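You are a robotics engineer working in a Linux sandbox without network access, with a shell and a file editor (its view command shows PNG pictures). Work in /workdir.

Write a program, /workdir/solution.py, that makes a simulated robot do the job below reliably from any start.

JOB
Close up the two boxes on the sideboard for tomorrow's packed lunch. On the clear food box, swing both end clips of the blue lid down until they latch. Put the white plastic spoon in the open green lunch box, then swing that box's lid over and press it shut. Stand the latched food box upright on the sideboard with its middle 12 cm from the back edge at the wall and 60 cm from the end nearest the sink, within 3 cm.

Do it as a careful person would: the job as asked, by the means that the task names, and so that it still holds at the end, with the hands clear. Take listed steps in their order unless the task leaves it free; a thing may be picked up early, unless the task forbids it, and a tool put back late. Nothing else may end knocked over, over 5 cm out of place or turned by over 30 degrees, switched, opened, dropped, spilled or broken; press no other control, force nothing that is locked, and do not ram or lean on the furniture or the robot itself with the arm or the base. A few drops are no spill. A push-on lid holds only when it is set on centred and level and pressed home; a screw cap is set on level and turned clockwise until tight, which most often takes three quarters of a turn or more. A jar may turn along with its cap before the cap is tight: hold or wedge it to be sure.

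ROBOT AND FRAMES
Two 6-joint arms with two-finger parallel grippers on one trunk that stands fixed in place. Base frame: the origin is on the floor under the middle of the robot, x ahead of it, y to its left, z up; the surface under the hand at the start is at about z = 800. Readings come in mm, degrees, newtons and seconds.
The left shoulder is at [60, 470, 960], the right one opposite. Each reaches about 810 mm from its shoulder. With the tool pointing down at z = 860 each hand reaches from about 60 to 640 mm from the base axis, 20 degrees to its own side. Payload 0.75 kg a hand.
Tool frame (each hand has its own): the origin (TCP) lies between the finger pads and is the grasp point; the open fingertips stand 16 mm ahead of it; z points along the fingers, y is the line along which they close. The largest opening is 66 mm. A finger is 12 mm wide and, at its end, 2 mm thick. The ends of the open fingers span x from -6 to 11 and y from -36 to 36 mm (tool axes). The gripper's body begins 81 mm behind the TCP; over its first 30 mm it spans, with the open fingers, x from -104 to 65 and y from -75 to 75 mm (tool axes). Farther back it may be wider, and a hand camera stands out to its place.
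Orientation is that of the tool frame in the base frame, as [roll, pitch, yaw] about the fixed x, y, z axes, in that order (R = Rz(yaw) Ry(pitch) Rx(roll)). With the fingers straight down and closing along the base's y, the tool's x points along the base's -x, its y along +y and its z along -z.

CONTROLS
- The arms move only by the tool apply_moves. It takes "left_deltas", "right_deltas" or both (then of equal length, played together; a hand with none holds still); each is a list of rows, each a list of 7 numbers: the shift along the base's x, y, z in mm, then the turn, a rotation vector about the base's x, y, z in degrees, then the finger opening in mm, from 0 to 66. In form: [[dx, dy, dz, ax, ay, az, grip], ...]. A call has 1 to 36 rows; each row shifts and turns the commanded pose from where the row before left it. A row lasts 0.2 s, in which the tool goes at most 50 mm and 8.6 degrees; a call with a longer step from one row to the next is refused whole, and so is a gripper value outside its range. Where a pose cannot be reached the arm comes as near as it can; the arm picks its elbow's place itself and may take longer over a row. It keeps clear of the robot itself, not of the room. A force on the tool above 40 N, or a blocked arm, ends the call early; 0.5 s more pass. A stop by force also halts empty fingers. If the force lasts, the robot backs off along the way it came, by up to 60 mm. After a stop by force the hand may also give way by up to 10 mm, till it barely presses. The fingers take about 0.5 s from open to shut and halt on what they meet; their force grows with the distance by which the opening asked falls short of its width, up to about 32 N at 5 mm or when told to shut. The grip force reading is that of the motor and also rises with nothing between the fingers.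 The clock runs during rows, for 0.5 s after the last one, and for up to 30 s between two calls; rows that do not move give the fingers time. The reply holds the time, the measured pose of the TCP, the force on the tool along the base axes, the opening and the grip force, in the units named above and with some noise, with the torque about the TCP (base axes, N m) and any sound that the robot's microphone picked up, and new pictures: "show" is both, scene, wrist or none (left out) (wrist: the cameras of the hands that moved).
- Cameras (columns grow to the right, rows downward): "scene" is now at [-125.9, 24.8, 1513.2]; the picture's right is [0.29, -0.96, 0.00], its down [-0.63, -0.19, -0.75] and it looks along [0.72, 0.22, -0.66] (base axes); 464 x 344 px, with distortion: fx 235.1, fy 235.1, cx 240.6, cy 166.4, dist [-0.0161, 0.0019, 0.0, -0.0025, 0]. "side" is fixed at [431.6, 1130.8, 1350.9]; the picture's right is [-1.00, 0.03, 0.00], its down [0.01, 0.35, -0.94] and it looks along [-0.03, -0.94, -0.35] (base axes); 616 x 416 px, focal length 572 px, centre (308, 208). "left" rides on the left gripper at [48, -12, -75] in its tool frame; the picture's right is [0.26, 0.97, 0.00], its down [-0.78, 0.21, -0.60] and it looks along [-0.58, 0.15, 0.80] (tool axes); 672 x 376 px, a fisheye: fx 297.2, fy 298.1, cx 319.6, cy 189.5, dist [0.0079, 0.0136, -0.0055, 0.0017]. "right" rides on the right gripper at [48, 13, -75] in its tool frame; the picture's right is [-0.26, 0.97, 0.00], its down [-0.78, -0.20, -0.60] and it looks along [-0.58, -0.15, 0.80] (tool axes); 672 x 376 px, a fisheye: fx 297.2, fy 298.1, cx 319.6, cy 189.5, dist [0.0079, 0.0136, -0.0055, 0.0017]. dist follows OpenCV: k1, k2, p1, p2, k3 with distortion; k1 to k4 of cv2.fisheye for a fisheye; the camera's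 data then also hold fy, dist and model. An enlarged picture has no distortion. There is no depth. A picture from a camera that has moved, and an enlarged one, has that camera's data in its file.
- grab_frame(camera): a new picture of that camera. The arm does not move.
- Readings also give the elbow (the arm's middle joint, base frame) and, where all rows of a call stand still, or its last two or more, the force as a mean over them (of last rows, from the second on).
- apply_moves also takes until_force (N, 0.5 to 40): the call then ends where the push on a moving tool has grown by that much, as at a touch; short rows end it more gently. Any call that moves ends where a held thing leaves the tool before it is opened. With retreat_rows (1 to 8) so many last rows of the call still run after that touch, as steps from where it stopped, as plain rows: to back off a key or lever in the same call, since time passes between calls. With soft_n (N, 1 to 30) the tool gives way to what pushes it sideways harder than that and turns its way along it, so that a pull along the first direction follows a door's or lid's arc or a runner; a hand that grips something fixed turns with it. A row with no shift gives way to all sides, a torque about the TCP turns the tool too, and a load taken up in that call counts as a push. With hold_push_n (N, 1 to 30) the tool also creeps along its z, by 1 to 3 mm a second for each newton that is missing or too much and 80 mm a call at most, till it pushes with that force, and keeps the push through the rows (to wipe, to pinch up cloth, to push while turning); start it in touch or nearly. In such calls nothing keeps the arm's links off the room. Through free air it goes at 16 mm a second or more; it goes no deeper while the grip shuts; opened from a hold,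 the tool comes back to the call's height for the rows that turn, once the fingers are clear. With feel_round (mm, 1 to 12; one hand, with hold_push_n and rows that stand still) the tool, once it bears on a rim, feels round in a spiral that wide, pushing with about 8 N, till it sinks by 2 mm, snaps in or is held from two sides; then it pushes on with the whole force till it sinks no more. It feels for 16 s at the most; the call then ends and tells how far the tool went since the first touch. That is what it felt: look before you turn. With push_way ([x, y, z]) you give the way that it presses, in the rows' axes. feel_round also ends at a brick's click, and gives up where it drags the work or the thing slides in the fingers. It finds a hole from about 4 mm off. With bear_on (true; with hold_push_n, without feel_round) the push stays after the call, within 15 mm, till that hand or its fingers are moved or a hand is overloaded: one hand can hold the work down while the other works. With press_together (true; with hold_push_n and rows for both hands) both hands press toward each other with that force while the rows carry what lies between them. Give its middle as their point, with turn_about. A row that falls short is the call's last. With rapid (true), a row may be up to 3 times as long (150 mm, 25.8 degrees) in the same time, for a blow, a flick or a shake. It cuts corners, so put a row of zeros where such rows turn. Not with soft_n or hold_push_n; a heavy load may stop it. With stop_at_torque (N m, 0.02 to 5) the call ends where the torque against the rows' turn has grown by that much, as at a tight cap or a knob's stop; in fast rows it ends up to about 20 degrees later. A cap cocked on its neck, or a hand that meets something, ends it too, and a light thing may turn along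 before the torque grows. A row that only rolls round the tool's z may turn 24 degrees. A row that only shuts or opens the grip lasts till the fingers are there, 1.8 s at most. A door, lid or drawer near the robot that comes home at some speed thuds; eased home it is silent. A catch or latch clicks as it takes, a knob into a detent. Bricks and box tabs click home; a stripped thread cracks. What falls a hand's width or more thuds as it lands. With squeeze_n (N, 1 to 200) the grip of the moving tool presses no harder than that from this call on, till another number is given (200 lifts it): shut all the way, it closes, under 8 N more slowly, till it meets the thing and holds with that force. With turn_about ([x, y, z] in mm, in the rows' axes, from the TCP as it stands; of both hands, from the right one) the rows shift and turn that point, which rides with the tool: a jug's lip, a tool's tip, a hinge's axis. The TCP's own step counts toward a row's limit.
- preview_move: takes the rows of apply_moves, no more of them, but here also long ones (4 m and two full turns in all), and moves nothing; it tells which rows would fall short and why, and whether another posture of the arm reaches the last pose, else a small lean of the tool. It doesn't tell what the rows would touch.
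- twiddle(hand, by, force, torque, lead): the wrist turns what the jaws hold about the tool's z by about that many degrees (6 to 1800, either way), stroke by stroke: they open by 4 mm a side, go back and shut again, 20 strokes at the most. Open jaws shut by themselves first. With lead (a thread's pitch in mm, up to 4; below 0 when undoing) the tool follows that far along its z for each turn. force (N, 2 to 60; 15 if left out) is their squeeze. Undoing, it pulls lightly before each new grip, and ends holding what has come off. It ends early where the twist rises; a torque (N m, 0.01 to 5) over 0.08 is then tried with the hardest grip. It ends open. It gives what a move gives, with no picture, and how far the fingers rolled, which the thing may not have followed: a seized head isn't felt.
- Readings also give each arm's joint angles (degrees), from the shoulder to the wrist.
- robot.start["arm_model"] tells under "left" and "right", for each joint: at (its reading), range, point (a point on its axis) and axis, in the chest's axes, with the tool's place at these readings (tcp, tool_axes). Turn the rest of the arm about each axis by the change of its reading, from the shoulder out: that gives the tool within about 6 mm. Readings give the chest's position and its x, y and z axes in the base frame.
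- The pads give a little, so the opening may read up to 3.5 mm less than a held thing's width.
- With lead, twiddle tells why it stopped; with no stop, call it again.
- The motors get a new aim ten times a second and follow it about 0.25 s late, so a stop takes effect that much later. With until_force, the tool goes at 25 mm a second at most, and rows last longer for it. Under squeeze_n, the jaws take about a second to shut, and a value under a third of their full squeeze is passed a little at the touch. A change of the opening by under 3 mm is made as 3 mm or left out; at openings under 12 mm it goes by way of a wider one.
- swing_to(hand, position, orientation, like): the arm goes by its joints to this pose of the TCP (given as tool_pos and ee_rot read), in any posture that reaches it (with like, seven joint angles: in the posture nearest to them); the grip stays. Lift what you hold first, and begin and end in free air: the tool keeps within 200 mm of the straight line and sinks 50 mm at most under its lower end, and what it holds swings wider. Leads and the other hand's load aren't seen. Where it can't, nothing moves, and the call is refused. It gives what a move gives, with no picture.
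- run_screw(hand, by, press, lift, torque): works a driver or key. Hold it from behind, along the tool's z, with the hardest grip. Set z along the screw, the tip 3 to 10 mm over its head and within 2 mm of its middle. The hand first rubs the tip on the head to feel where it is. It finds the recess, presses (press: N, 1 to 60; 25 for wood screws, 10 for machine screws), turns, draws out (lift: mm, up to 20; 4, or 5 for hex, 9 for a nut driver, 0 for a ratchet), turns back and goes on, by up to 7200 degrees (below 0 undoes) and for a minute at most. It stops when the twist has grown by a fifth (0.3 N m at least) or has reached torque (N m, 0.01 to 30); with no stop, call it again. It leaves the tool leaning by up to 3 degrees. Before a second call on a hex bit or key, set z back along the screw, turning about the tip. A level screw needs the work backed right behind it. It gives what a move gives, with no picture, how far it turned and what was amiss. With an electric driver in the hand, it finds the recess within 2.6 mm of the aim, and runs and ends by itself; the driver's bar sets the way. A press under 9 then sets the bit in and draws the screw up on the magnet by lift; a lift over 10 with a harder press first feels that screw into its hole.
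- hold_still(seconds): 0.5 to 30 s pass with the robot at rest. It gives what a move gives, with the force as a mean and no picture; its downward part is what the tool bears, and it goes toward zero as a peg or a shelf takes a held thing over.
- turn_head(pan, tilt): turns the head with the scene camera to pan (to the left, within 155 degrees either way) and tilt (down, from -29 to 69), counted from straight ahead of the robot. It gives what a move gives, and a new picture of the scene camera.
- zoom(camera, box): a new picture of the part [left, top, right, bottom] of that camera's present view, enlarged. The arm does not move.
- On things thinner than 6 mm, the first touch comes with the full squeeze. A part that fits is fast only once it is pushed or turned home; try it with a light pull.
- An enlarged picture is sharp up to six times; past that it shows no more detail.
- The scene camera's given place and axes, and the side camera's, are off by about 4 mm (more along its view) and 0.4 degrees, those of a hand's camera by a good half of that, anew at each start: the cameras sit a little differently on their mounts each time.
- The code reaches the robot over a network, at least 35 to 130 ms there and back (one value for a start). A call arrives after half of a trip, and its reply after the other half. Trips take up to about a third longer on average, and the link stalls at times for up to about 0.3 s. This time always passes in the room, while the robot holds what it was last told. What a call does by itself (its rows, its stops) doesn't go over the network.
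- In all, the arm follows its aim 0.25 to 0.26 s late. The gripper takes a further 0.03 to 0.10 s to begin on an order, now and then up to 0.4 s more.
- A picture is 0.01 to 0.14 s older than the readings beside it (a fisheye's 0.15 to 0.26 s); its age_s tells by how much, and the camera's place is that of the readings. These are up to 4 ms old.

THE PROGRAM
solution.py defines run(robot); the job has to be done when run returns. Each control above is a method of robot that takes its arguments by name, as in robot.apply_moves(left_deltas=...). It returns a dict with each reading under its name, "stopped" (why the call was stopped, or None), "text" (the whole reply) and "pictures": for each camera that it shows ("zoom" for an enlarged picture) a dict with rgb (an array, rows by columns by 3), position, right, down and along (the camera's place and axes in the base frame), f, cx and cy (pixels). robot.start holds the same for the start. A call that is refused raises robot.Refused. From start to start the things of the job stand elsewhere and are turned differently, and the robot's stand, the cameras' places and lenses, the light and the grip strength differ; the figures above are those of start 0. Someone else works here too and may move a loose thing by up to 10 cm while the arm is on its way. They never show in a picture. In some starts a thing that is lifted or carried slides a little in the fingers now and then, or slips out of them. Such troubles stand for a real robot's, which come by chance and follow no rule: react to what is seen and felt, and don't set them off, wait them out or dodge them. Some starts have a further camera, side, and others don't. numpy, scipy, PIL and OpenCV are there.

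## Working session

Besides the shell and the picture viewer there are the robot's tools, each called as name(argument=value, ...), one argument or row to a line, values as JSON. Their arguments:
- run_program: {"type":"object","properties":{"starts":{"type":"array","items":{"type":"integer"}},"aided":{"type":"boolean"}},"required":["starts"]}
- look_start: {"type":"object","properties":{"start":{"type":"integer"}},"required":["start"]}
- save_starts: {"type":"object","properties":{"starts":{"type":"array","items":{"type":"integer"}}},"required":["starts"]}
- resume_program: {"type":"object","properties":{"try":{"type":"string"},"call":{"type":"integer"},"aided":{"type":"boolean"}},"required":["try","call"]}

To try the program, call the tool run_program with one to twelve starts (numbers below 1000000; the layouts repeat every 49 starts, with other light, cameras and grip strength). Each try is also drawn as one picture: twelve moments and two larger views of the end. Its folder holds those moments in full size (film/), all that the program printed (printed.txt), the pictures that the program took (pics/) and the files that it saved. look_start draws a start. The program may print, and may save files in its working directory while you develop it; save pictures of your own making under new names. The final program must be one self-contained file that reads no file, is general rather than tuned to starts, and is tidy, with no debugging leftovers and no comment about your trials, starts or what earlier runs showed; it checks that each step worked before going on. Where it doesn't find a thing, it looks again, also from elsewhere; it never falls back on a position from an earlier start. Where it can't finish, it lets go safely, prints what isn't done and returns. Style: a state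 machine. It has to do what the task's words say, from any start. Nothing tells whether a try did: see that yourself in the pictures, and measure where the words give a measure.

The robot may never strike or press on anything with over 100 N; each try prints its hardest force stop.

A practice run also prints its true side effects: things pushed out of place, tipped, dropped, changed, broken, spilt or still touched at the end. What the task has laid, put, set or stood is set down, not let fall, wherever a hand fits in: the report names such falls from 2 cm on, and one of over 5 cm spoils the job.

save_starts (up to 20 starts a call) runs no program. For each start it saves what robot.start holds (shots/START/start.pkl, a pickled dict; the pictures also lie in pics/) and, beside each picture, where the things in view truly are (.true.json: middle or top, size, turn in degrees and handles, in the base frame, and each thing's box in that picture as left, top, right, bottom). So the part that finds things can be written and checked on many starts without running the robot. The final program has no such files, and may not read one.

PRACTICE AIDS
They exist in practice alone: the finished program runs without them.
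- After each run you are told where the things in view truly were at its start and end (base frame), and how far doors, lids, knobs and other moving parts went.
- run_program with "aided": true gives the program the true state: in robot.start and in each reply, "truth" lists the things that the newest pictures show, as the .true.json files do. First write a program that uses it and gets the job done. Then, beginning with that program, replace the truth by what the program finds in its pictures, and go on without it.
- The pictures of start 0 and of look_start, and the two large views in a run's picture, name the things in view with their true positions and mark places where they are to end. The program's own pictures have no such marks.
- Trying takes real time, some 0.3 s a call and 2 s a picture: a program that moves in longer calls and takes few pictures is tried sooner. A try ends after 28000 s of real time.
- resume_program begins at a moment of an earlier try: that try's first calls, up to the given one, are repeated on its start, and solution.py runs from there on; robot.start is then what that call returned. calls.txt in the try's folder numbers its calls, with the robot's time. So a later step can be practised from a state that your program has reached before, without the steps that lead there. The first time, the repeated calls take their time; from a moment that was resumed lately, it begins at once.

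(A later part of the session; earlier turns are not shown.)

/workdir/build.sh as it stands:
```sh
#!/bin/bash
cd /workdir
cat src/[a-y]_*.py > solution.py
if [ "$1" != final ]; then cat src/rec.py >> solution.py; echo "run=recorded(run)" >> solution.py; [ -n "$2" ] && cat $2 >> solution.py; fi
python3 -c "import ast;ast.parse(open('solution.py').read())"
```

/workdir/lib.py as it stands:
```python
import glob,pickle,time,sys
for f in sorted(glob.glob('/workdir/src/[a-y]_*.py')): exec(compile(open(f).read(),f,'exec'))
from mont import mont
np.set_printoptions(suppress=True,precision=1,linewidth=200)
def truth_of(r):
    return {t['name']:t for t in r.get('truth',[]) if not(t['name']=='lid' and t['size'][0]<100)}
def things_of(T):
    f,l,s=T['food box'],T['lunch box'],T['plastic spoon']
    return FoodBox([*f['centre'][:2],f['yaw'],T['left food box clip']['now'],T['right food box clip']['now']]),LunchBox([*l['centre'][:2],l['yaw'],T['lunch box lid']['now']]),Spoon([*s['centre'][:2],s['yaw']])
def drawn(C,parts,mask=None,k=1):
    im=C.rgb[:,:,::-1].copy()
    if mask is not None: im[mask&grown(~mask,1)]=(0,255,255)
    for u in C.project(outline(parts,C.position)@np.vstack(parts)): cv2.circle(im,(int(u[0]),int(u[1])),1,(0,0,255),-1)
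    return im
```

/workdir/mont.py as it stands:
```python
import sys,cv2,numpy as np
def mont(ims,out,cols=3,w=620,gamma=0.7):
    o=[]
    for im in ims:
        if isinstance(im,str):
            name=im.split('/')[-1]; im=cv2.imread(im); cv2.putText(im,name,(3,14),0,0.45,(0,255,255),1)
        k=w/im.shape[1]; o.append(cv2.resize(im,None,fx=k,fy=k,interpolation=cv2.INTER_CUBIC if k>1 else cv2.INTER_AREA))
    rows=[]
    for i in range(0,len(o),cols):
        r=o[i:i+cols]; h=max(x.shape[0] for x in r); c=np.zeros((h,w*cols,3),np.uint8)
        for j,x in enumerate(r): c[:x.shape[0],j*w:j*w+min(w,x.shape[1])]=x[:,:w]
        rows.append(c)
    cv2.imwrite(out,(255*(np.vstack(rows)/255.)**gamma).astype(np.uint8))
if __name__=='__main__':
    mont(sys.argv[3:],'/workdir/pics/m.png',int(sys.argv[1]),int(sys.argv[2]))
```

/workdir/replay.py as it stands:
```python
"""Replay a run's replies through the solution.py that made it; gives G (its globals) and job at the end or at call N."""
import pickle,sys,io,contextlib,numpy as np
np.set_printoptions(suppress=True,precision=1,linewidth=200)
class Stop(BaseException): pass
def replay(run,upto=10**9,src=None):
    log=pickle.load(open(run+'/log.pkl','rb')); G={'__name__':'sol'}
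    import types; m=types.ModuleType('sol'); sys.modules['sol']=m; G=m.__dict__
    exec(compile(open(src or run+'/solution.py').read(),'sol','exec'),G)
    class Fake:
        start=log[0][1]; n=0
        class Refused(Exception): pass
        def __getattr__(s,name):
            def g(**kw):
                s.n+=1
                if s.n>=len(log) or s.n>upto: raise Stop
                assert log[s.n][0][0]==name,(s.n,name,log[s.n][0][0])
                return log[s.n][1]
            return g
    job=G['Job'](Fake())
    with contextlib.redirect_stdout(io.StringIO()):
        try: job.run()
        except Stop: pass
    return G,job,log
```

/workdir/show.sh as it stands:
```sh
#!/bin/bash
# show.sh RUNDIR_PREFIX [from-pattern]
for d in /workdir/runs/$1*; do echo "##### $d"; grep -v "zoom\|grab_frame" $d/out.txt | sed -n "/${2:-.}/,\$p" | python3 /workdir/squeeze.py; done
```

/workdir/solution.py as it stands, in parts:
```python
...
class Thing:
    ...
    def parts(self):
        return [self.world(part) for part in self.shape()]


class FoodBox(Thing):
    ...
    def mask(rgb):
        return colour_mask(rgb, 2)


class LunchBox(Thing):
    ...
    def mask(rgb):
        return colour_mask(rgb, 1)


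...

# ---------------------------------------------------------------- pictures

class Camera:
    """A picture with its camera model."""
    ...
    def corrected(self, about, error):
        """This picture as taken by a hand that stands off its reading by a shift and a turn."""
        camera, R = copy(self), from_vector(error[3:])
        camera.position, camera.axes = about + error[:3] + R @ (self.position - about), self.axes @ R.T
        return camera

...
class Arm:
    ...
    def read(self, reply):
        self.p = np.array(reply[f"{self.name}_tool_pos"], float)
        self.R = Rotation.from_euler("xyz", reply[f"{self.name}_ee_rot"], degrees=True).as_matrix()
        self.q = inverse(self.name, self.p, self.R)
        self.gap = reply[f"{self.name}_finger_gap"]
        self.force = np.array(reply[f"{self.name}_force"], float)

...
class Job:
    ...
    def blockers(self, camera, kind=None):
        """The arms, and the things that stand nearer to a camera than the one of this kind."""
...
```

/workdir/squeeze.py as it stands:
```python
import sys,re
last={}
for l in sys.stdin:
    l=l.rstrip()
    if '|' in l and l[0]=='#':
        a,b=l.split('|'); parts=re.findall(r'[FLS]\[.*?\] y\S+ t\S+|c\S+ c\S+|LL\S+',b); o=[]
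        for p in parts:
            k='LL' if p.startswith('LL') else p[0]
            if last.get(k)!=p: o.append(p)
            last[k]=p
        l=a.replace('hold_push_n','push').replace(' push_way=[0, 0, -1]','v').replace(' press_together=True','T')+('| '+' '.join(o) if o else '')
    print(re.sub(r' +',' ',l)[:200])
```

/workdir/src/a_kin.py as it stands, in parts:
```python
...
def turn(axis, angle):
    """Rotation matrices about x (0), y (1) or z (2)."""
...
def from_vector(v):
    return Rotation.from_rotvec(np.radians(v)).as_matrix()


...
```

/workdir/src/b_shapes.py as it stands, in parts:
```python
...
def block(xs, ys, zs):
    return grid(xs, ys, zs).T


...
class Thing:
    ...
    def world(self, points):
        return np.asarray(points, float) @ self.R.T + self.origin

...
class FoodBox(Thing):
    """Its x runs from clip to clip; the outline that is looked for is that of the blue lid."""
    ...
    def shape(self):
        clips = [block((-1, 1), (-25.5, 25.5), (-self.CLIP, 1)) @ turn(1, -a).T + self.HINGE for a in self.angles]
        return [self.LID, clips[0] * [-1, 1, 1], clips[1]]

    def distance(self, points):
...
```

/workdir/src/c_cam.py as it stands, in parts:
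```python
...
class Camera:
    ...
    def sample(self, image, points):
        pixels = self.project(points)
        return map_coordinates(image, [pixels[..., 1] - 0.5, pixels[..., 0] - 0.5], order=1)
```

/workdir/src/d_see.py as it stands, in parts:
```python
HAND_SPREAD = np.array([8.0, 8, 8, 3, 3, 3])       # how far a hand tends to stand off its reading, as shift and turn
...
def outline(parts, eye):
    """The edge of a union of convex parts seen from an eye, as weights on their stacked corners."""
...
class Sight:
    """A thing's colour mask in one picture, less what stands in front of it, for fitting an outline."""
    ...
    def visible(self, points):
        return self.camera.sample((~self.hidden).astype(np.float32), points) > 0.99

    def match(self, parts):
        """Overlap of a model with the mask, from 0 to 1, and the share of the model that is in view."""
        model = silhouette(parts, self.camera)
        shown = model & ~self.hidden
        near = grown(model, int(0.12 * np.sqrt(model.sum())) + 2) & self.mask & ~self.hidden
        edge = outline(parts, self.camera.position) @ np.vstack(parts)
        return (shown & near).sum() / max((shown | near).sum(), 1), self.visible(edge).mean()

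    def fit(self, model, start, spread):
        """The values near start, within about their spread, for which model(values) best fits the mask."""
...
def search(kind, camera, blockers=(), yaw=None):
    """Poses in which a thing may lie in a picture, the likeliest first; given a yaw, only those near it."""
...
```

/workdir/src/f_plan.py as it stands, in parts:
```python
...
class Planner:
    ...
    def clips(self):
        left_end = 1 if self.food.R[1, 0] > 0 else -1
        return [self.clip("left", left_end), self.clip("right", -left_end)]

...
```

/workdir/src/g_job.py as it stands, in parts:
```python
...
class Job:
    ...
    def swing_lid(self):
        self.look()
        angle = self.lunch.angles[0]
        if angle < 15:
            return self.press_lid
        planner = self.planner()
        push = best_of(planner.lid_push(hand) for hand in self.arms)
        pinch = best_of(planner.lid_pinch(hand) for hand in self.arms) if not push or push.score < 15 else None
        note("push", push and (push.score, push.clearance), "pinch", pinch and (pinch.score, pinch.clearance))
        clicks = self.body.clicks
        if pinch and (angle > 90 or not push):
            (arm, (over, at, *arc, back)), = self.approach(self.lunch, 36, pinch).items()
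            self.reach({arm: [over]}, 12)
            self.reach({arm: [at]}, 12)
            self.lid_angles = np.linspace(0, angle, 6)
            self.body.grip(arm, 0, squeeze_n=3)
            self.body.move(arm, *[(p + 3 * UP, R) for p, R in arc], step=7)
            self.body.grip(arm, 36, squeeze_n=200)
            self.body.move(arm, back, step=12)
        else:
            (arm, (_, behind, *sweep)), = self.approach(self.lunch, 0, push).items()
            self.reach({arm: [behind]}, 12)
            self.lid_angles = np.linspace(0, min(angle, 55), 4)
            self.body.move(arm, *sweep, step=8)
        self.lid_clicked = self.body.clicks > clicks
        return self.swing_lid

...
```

```bash
cd /workdir && ./show.sh 013
```

```text
##### /workdir/runs/013_start22
== survey
#1 t4 l17 [263,481,1043] F[-1,-1,6] g66 r17 [264,-480,1042] F[1,2,8] g66 | F[450,-120,830] y90 t0 L[548,138,821] y27 t0 S[351,136,806] y-120 t0 c100.0 c100.0 LL105.0
#2 turn_head {'pan': 7, 'tilt': 45}
seen scene food box [ 454.8 -123.6 89.9 100. 96.7] 0.99 1.00
seen scene lunch box [552.5 134.5 27.2 105. ] 0.98 1.00
seen scene spoon [355.2 134.3 240.4] 0.96 1.00
room [698.5 499.7 0.1] [ 579.9 -100.6 800. ]
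== latch_clips
#8 t16 l33 [454,-6,906] F[-8,7,3] g0 r33 [454,-241,910] F[-15,-3,3] g0 
align left food box [ -5.9 -8.7 -11.5 2.2 -1.6 -1.1] 0.91 0.48 [-39. 51. 64. -61. 46. 89.]
align right food box [ 1. -7.4 -3.5 -0.5 -0.7 0.4] 0.96 0.64 [ 9. 34. 96. 68. 64. -122.]
#11 t18 l5 [462,3,924] F[-14,13,0] g0 r5 [452,-234,914] F[-2,-1,-8] g0 
align left food box [ -2. -7.4 -11.8 2.7 -2.3 -0.6] 0.93 0.43 [-40. 50. 56. -41. 53. 68.]
align right food box [ 0.4 -7.4 -3.4 -0.7 -0.8 0.4] 0.91 0.41 [ 13. 31. 93. 54. 58. -107.]
#14 t20 l6 [455,-4,894] F[-2,2,4] g0 r6 [453,-229,888] F[4,0,6] g0 | c100.0 c94.3
#15 t22 l4 [457,-4,894] F[-18,15,2] g0 r4 [453,-230,883] F[-16,-2,1] g0 | c89.0 c90.4
#16 t24 l5 [458,-4,867] F[3,-3,5] g0 r5 [454,-229,857] F[4,2,6] g0 | c22.4 c36.2
#17 t25 l6 [460,-12,863] F[-18,18,2] g0 r6 [456,-222,856] F[-14,-7,5] g0 | F[451,-117,831] y90 t1 c10.2 c9.5
#18 t28 l10 [471,-16,860] F[-22,32,5] g0 r10 [464,-221,856] F[-16,-22,5] g0 push=15T | F[458,-117,830] y87 t0 c7.0 c-0.0
 ! heard: click
#19 t29 l10 [475,-19,858] F[12,-10,0] g0 r10 [466,-220,853] F[2,2,-2] g0 push=22T | F[465,-120,832] y88 t1 c-0.0 c0.0
 ! heard: click
 ! stopped in row 4 (left hand): the force on the tool passed its limit at 40 N (the readings are from after the stop); the commanded pose is now the measured one
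#20 t32 l11 [462,-2,933] F[-1,2,-9] g0 r11 [458,-233,922] F[-2,0,-10] g0 | F[465,-120,830] y89 t0 c0.0 c0.0
== latch_clips
#21 t40 l32 [268,486,1074] F[11,0,4] g0 r32 [267,-471,1052] F[-11,0,-7] g0 
seen scene food box [ 470.2 -123.4 88.7 23.3 2.5] 0.99 1.00
seen scene lunch box [552.6 134.7 27.2 105. ] 0.98 1.00
== take_spoon
seen scene spoon [355.1 134.3 240.4] 0.96 1.00
#26 t49 l26 [318,74,856] F[-9,18,0] g28 
align left spoon [12.1 -1.7 0.1 -0.2 -1.6 -1.9] 0.96 0.42 [-60. 46. 68. 8. 73. 56.]
#28 t51 l6 [334,120,864] F[11,-18,-3] g28 
align left spoon [12. -0.7 -0.7 0.1 -1.6 -2.5] 0.95 0.54 [-55. 40. 76. 8. 70. 59.]
#30 t53 l5 [339,127,836] F[1,-3,6] g28 
#31 t54 l6 [337,127,826] F[-9,13,2] g28 
#32 t56 l4 [337,125,828] F[2,-3,-2] g28 
#33 t58 l5 [339,127,816] F[-4,3,7] g28 
#34 t59 l3 [340,127,816] F[0,0,7] g8 
#35 t61 l7 [334,118,867] F[-1,2,-9] g8 | S[345,128,857] y-119 t1
== lay_spoon
#36 t66 l16 [466,124,985] F[-25,20,-10] g8 | S[476,125,969] y-169 t16
align left lunch box [ 7. -2. -3.5 3.1 -1.6 0.3] 0.94 0.30 [-39. 54. 28. -4. 101. 130.]
#38 t69 l10 [533,136,889] F[5,-6,6] g8 | S[546,136,877] y-175 t3
align left lunch box [ 7.5 -2. -3.4 3.1 -1.6 0.4] 0.90 0.08 [-36. 57. 41. 3. 74. 136.]
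#40 t71 l5 [536,138,857] F[-1,0,4] g8 | S[549,138,845] y-175 t3
#41 t72 l4 [534,134,856] F[-14,11,0] g8 | S[546,134,843] y-175 t3
#42 t74 l4 [536,134,857] F[15,-10,0] g7 | S[549,134,845] y-175 t3
#43 t76 l6 [532,136,828] F[3,-4,5] g7 | S[544,135,817] y-175 t3
#44 t77 l3 [531,136,826] F[5,-4,5] g20 | L[548,138,822] y27 t0 S[545,132,810] y-172 t0
#45 t79 l8 [534,135,885] F[-3,2,-8] g20 
#46 t87 l36 [489,103,955] F[16,-14,5] g66 
#47 t89 l5 [508,127,942] F[19,-15,3] g66 
align left lunch box [ 7.4 -1.9 -3.7 4.6 -1.6 -0.8] 0.92 0.49 [-36. 53. 37. -5. 84. -91.]
seen left spoon [550. 130.6 187.8] 0.96 0.72
== swing_lid
#49 t97 l26 [257,480,1072] F[11,1,4] g66 
seen scene food box [ 470.2 -123.5 88.6 23.1 3.1] 0.99 1.00
seen scene lunch box [552.7 134.7 27.2 105. ] 0.98 1.00
push (np.float64(35.06666666666666), np.float64(22.0)) pinch None
#53 t103 l17 [460,317,978] F[-12,3,0] g0 
align left lunch box [ 1.6 -6.3 -7.3 3.2 0.9 -3.8] 0.93 0.67 [ -6. 14. 101. -46. 52. 84.]
#55 t106 l8 [458,328,991] F[3,-1,6] g0 
align left lunch box [ -1.1 -13.4 -8.9 2.6 0.9 -6.1] 0.99 0.41 [ 3. 14. 115. -88. 56. 123.]
#57 t108 l6 [473,306,957] F[-13,2,4] g0 
#58 t109 l4 [474,303,957] F[-11,2,1] g0 
#59 t115 l28 [522,214,1011] F[-1,-2,-9] g0 | LL2.4
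== swing_lid
#60 t120 l22 [264,494,1062] F[12,2,6] g0 
seen scene food box [ 470.3 -123.6 88.7 22.7 3.4] 0.99 1.00
seen scene lunch box [552.7 134.4 27.6 4.7] 0.97 1.00
== press_lid
#64 t127 l22 [537,118,928] F[-16,13,-1] g0 
align left lunch box [ 7. -0.8 -0. 1.4 -2.3 -1.7] 0.98 0.43 [-37. 46. 56. 1. 54. -3.]
#66 t129 l6 [568,97,957] F[-26,18,-6] g0 
align left lunch box [ 7.3 -0.1 0. 1.3 -2.5 -1.4] 0.96 0.45 [-36. 55. 35. -1. 66. -4.]
#68 t131 l6 [565,96,900] F[7,-5,8] g0 | LL1.9
#69 t132 l4 [567,94,900] F[-23,17,-1] g0 | L[549,137,822] y28 t0 S[546,131,810] y-172 t0 LL2.0
#70 t135 l12 [571,91,896] F[14,-10,18] g0 push=12v | L[553,134,821] y28 t0 S[549,128,810] y-172 t0 LL-0.0
 ! heard: click
#71 t137 l6 [564,99,933] F[-4,2,-8] g0 | L[549,137,822] y28 t0 S[545,131,810] y-172 t0
== press_lid
#72 t142 l22 [260,479,1064] F[12,-1,6] g0 
seen scene food box [ 470.2 -123.7 88.7 22.4 3.3] 0.99 1.00
seen scene lunch box [553. 133.9 27.9 2.3] 0.97 1.00
== stand_food_box
off [109.7 23.1 0. ]
#76 t149 r24 [426,-138,920] F[-12,-12,1] g50 
align right food box [ 2.4 -2. -2.1 -0.1 0.1 0.3] 0.98 0.68 [ 48. 29. 85. -19. 46. 42.]
#78 t151 r6 [469,-120,946] F[-14,-13,-4] g50 
align right food box [ 3.5 -2.4 -3.8 -0.5 -0.3 0.5] 0.98 0.48 [ 45. 35. 72. -16. 52. 37.]
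#80 t153 r6 [467,-123,896] F[3,3,6] g50 
#81 t155 r7 [469,-122,882] F[2,4,12] g50 push=7v | F[466,-119,830] y89 t0
#82 t159 r16 [578,-91,882] F[-21,-14,10] g50 push=7v | F[576,-88,830] y90 t0
#83 t161 r5 [577,-99,909] F[-8,-6,-10] g50 | F[574,-91,830] y90 t0
== stand_food_box
#84 t167 r27 [264,-475,1061] F[-11,2,-8] g50 
seen scene food box [580.2 -94.5 90. 20.5 3.3] 0.98 1.00
seen scene lunch box [553. 133.9 28. 2.3] 0.97 1.00
off [-0.3 -6. 0. ]
The job is done.
```

View /workdir/runs/013_start22/film.png

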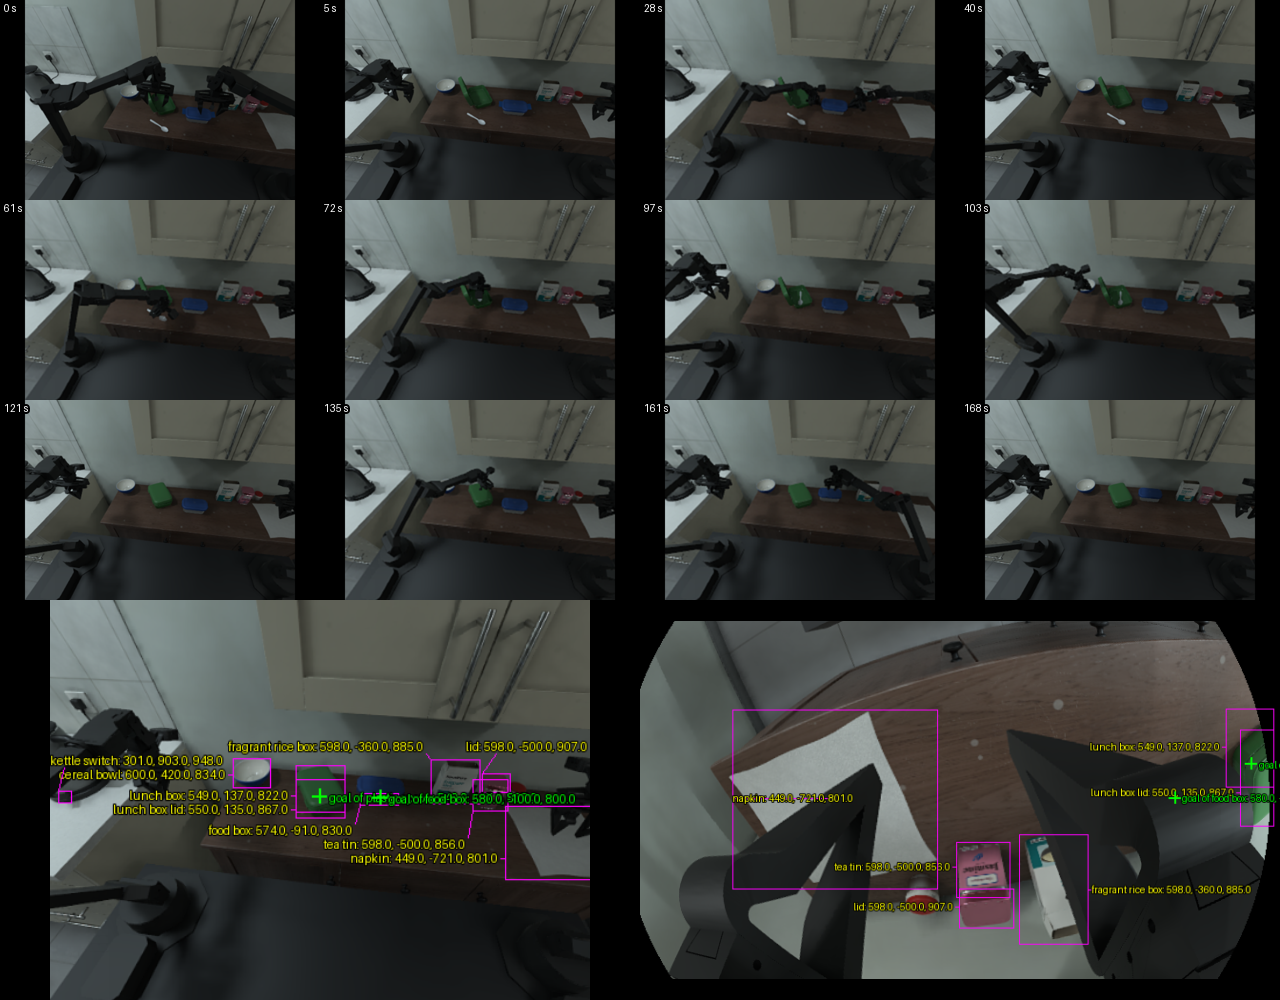

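```bash
cd /workdir && cat > aligns.py <<'EOF'
"""Collect every align problem of a run (sight, model, start, spread) into align.pkl-like list in memory; draw them."""
from replay import *
import cv2,types
from mont import mont
def collect(run):
    log=pickle.load(open(run+'/log.pkl','rb')); m=types.ModuleType('sol'); sys.modules['sol']=m; G=m.__dict__
    exec(compile(open(run+'/solution.py').read(),'sol','exec'),G); out=[]
    J=G['Job']; old=J.align
    def align(self,arm,thing,*a):
        rec=dict(start=arm.error.copy(),thing=(type(thing).__name__,thing.state),hand=arm.name,p=arm.p,R=arm.R,held=[self.load.points@arm.R.T+arm.p] if self.load else [])
        try: return old(self,arm,thing,*a)
        finally:
            n=self.body.robot.n
            if n<len(log):
                pic=log[n][1]['pictures'][arm.name]; rec.update(n=n,pic=pic,error=arm.error.copy(),blockers=self.blockers(G['Camera'](pic)),q=arm.q); out.append(rec)
    J.align=align
    class Fake:
        start=log[0][1]; n=0
        class Refused(Exception): pass
        def __getattr__(s,name):
            def g(**kw):
                s.n+=1
                if s.n>=len(log): raise Stop
                return log[s.n][1]
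            return g
    with contextlib.redirect_stdout(io.StringIO()):
        try: J(Fake()).run()
        except Stop: pass
    pickle.dump(out,open(run+'/aligns.pkl','wb')); return out
if __name__=='__main__':
    import os
    run=sys.argv[1]; A=pickle.load(open(run+'/aligns.pkl','rb')) if os.path.exists(run+'/aligns.pkl') else collect(run)
    from lib import *
    ims=[]
    for a in A:
        if len(sys.argv)>2 and str(a['n']) not in sys.argv[2:]: continue
        th=globals()[a['thing'][0]](a['thing'][1]); C=Camera(a['pic']); im=drawn(C.corrected(a['p'],a['error']),th.parts(),th.mask(C.rgb))
        cv2.putText(im,str(a['n']),(5,20),0,0.7,(255,255,255),2); ims.append(im)
    mont(ims,'pics/m.png',2,672)
EOF
time python3 aligns.py runs/013_start22 9 10 12 13
```

```text
real	0m15.828s
user	0m15.519s
sys	0m0.327s
```

View /workdir/pics/m.png

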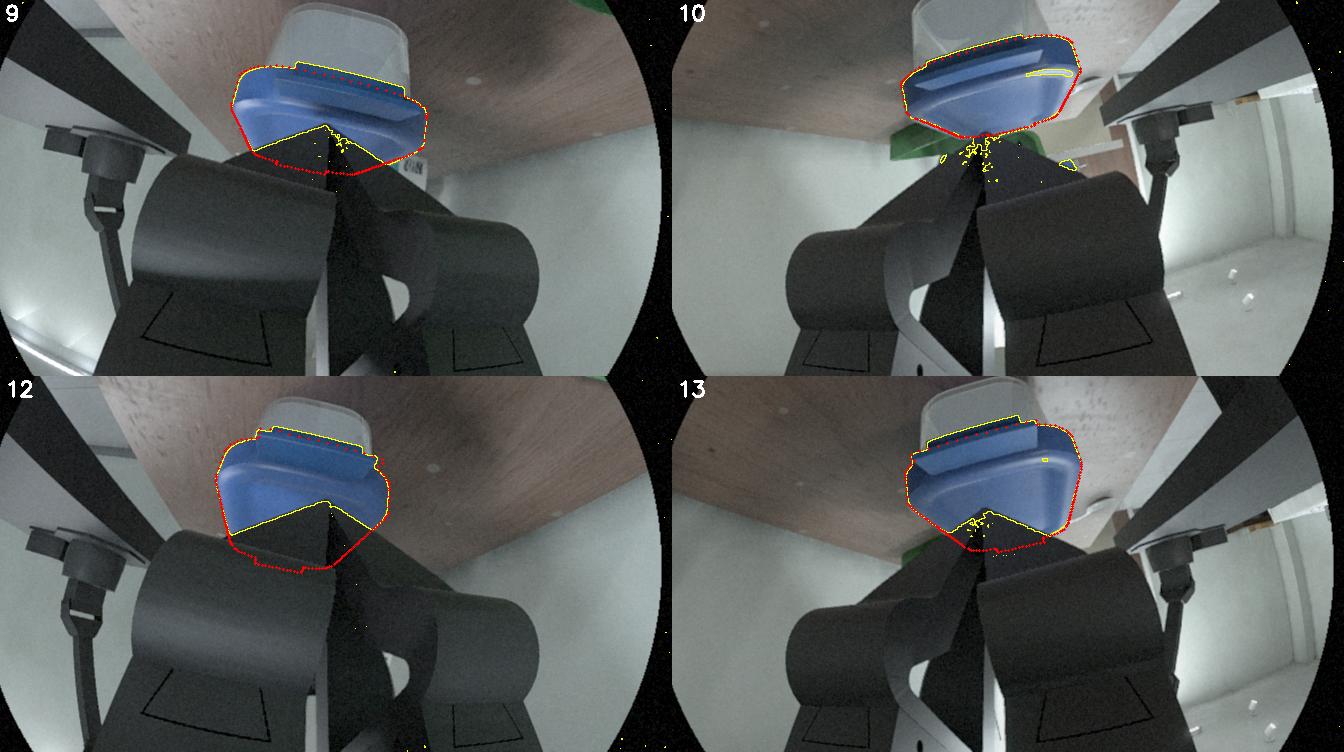

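```bash
cd /workdir && cat > t12.py <<'EOF'
from lib import *
A=[a for a in pickle.load(open('runs/013_start22/aligns.pkl','rb')) if a['thing'][0]=='FoodBox']
C=Camera(A[0]['pic']); cv2.imwrite('pics/a.png',cv2.resize(C.rgb[0:140,220:440,::-1],None,fx=3,fy=3,interpolation=cv2.INTER_CUBIC))
C=Camera(A[-1]['pic']); cv2.imwrite('pics/b.png',cv2.resize(C.rgb[:,:,::-1],None,fx=1,fy=1))
mont(['pics/a.png','pics/b.png'],'pics/m.png',2,660)
def parts(st,X,w,z):
    f=FoodBox(st); l=block((80,X),(-w,w),(z,z+3)); return f.parts()+[f.world(l),f.world(l*[-1,1,1])]
for X,w,z in [(84,25,51),(86,25,51),(88,25,51),(86,25,48),(84,25,48),(82,25,47),(86,28,48),(86,23,48),(88,25,48),(86,25,46)]:
    o=[]
    for a in A:
        C=Camera(a['pic']); S=Sight(C,FoodBox.mask(C.rgb),a['blockers']); st=a['thing'][1].copy(); st[3:]=np.where(st[3:]>60,100,0); P=parts(st,X,w,z)
        model=lambda e:[(q-a['p']-e[:3])@from_vector(e[3:])+a['p'] for q in P]
        e=S.fit(model,np.zeros(6),HAND_SPREAD); E=outline(model(e),C.position)@np.vstack(model(e)); E=E[S.visible(E)]
        o.append('%.3f %.2f'%(S.match(model(e))[0],np.sqrt((C.sample(S.distance,E)**2).mean()))+(str(e.round()) if a is A[2] or a is A[3] else ''))
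    print((X,w,z),' | '.join(o))
EOF
python3 t12.py
```

```text
(84, 25, 51) 0.908 3.12 | 0.956 1.20 | 0.925 2.65[ -0.  -7. -10.   3.  -2.  -1.] | 0.923 2.64[-0. -6. -3. -2. -1.  0.] | 0.989 0.56 | 0.982 0.55
(86, 25, 51) 0.926 2.55 | 0.964 0.93 | 0.925 2.65[ -0.  -7. -10.   3.  -2.  -1.] | 0.923 2.64[-0. -6. -3. -2. -1.  0.] | 0.989 0.56 | 0.982 0.55
(88, 25, 51) 0.946 1.73 | 0.976 0.63 | 0.925 2.65[ -0.  -7. -10.   3.  -2.  -1.] | 0.923 2.64[-0. -6. -3. -2. -1.  0.] | 0.989 0.56 | 0.982 0.55
(86, 25, 48) 0.978 0.99 | 0.971 0.85 | 0.935 2.19[-1. -6. -8.  4. -2. -1.] | 0.942 2.06[-0. -7. -3. -1. -1.  0.] | 0.989 0.56 | 0.982 0.55
(84, 25, 48) 0.963 1.27 | 0.979 0.62 | 0.925 2.65[ -0.  -7. -10.   3.  -2.  -1.] | 0.923 2.64[-0. -6. -3. -2. -1.  0.] | 0.989 0.56 | 0.982 0.55
(82, 25, 47) 0.962 1.38 | 0.978 0.62 | 0.925 2.65[ -0.  -7. -10.   3.  -2.  -1.] | 0.923 2.64[-0. -6. -3. -2. -1.  0.] | 0.989 0.56 | 0.982 0.55
(86, 28, 48) 0.970 1.52 | 0.967 1.12 | 0.935 2.18[-1. -6. -8.  4. -2. -1.] | 0.937 2.16[ 0. -7. -3. -1. -1.  0.] | 0.990 0.56 | 0.982 0.55
(86, 23, 48) 0.978 1.05 | 0.970 0.86 | 0.937 2.12[-1. -7. -8.  4. -2. -1.] | 0.942 2.11[-0. -7. -3. -1. -1.  0.] | 0.989 0.56 | 0.982 0.55
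(88, 25, 48) 0.975 1.15 | 0.955 1.31 | 0.940 2.15[ -1.  -6. -10.   3.  -3.  -1.] | 0.962 1.24[-0. -7. -3. -1. -1.  0.] | 0.989 0.56 | 0.982 0.55
(86, 25, 46) 0.963 1.55 | 0.931 2.32 | 0.946 1.92[ -1.  -6. -10.   3.  -3.  -1.] | 0.969 1.14[-0. -7. -3. -1. -1.  0.] | 0.989 0.56 | 0.982 0.55
```

View /workdir/pics/m.png

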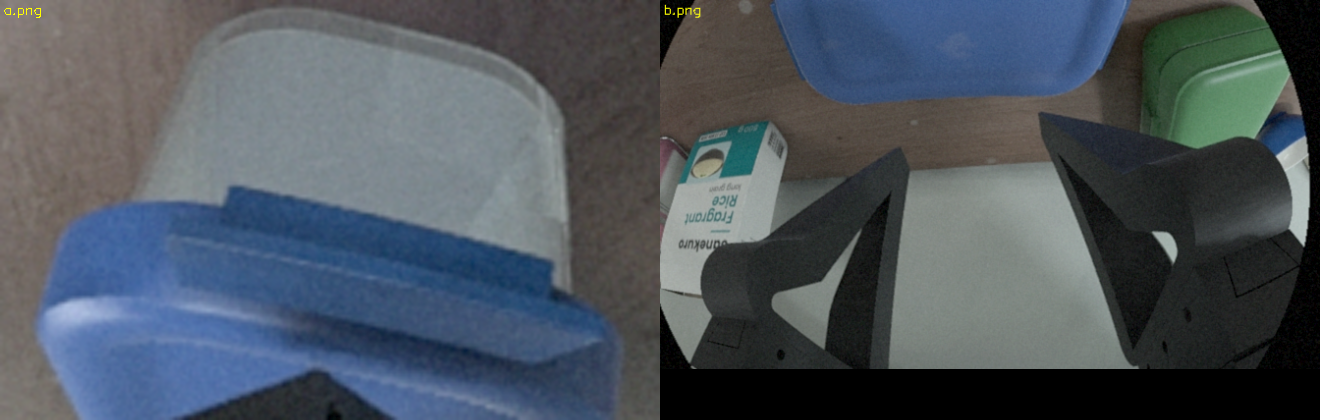

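```bash
cd /workdir && cat > t12.py <<'EOF'
from lib import *
A=[a for a in pickle.load(open('runs/013_start22/aligns.pkl','rb')) if a['thing'][0]=='FoodBox']
def parts(st,L,w,z):
    f=FoodBox(st); H=[block((-L,0),(-w,w),(-z,-z+2))@turn(1,-a).T+f.HINGE for a in f.angles]; return f.parts()+[f.world(H[0]*[-1,1,1]),f.world(H[1])]
for X,w,z in [(4,22,22.5),(6,22,22.5),(7,22,22.5),(8,22,22.5),(7,20,22.5),(7,24,22.5),(7,22,19),(8,22,17),(9,22,17),(8,22,15),(10,22,15)]:
    o=[]
    for a in A[:4]:
        C=Camera(a['pic']); S=Sight(C,FoodBox.mask(C.rgb),a['blockers']); st=a['thing'][1].copy(); st[3:]=np.where(st[3:]>60,100,0); P=parts(st,X,w,z)
        model=lambda e:[(q-a['p']-e[:3])@from_vector(e[3:])+a['p'] for q in P]
        e=S.fit(model,np.zeros(6),HAND_SPREAD); E=outline(model(e),C.position)@np.vstack(model(e)); E=E[S.visible(E)]
        o.append('%.3f %.2f'%(S.match(model(e))[0],np.sqrt((C.sample(S.distance,E)**2).mean()))+str(e.round()).replace('. ',' '))
    print((X,w,z),' | '.join(o))
EOF
python3 t12.py
```

```text
(4, 22, 22.5) 0.918 2.72[ -6  -9 -11   3  -2  -2.] | 0.956 1.21[ 1 -7 -4 -1 -1  0.] | 0.972 1.13[ -1  -6 -10   3  -2  -1.] | 0.973 1.20[ 0 -7 -3 -2 -0  0.]
(6, 22, 22.5) 0.968 1.35[ -6  -9 -11   3  -2  -1.] | 0.976 0.81[ 1 -8 -3 -1 -1  0.] | 0.969 1.18[ -1  -5 -12   2  -2  -1.] | 0.971 1.21[ 0 -8 -5 -0 -0  0.]
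(7, 22, 22.5) 0.971 1.34[ -6  -9 -12   2  -2  -1.] | 0.977 0.82[ 0 -8 -4  0 -1 -0.] | 0.965 1.28[ -1  -5 -13   2  -2  -1.] | 0.962 1.27[ 0 -9 -5  1 -0  0.]
(8, 22, 22.5) 0.969 1.48[ -6  -8 -12   2  -2  -0.] | 0.971 0.97[ 0 -8 -5  1 -1 -0.] | 0.959 1.42[ -1  -4 -14   1  -1  -0.] | 0.953 1.46[ 1 -9 -6  1 -0 -0.]
(7, 20, 22.5) 0.974 1.20[ -6  -9 -12   2  -2  -1.] | 0.982 0.58[ 1 -8 -4 -0 -1  0.] | 0.963 1.43[ -1  -5 -13   2  -2  -1.] | 0.964 1.23[ 0 -9 -5  0 -0  0.]
(7, 24, 22.5) 0.962 1.77[ -6  -8 -12   2  -1  -1.] | 0.973 1.00[ 1 -8 -4 -0 -1  0.] | 0.967 1.49[ -1  -5 -13   1  -1  -1.] | 0.960 1.69[ 0 -9 -6  1 -0  0.]
(7, 22, 19) 0.976 1.24[ -6  -9 -10   3  -2  -2.] | 0.978 0.76[ 1 -8 -3 -1 -1  0.] | 0.972 1.15[ -1  -6 -10   3  -2  -1.] | 0.975 1.20[ 0 -7 -4 -1 -0  0.]
(8, 22, 17) 0.973 1.21[ -6  -9 -11   3  -2  -1.] | 0.981 0.72[ 1 -8 -4 -0 -1  0.] | 0.975 1.13[ -1  -6 -10   3  -2  -1.] | 0.975 1.07[ 0 -7 -4 -1 -0  0.]
(9, 22, 17) 0.976 1.13[ -6  -8 -12   2  -2  -1.] | 0.975 0.82[ 0 -8 -5  0 -1 -0.] | 0.970 1.33[ -1  -5 -12   2  -2  -1.] | 0.969 1.23[ 0 -8 -5 -0 -0  0.]
(8, 22, 15) 0.975 1.05[ -6  -9 -10   4  -2  -2.] | 0.978 0.67[ 1 -8 -3 -1 -1  0.] | 0.973 1.08[ -1  -7 -10   3  -2  -1.] | 0.979 1.02[ 0 -7 -3 -1 -1  0.]
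(10, 22, 15) 0.977 1.19[ -6  -8 -12   2  -2  -1.] | 0.972 0.87[ 0 -8 -5  1 -1 -0.] | 0.970 1.14[ -1  -5 -11   2  -3  -1.] | 0.970 1.10[ 0 -8 -5 -0 -0  0.]
```

```bash
cd /workdir && python3 - <<'EOF'
p='src/b_shapes.py'; s=open(p).read()
s=s.replace('''        clips = [block((-1, 1), (-25.5, 25.5), (-self.CLIP, 1)) @ turn(1, -a).T + self.HINGE for a in self.angles]
        return [self.LID, clips[0] * [-1, 1, 1], clips[1]]
''','''        flap, hook = block((-1, 1), (-25.5, 25.5), (-self.CLIP, 1)), block((-7, 0), (-21, 21), (-19, -17))
        return [self.LID] + [(part @ turn(1, -angle).T + self.HINGE) * [end, 1, 1]
                             for end, angle in zip((-1, 1), self.angles) for part in (flap, hook)]
''')
open(p,'w').write(s)
EOF
cat > brief.py <<'EOF'
"""One compact block per run: states, trouble, sounds, and the true end."""
import sys,glob,re,pickle,numpy as np
for d in sorted(sum([glob.glob('/workdir/runs/'+a+'*') for a in sys.argv[1:]],[])):
    o=[]; st=None; first=None; prev=''
    for l in open(d+'/out.txt'):
        l=l.strip()
        if l.startswith('=='): o.append(l[3:].replace('latch_clips','LATCH').replace('take_spoon','TAKE').replace('lay_spoon','LAY').replace('swing_lid','SWING').replace('press_lid','PRESS').replace('stand_food_box','STAND').replace('survey','S'))
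        elif l.startswith('#'):
            prev=l
            if '|' in l and 'F[' in l.split('|')[1]: st=l.split('|')[1]; first=first or st
        elif l.startswith('!'):
            m=re.search(r'hold_push_n=(\d+)',prev); n=prev.split()[0]
            t=l[2:].replace('heard: ','').replace('the force on the tool passed its limit at','F').replace('(the readings are from after the stop); the commanded pose is now the measured one','').replace('stopped in row','stop')
            o.append('<%s%s %s>'%(n,'p'+m.group(1) if m else '',t[:90].strip()))
        elif l.startswith(('Looking','Not done','The job','make room','off','push','Traceback','File','*')) or 'Error' in l: o.append('['+re.sub(r' +',' ',l.replace('np.float64',''))[:110]+']')
    print(d.split('/')[-1],' '.join(o)); 
    if st: print('    ',first,'\n    ',st)
EOF
sed -i 's/note("push", push and (push.score, push.clearance), "pinch", pinch and (pinch.score, pinch.clearance))/note("push", push and round(push.score), "pinch", pinch and round(pinch.score))/' src/g_job.py; ./build.sh
```

```text
(no output)
```

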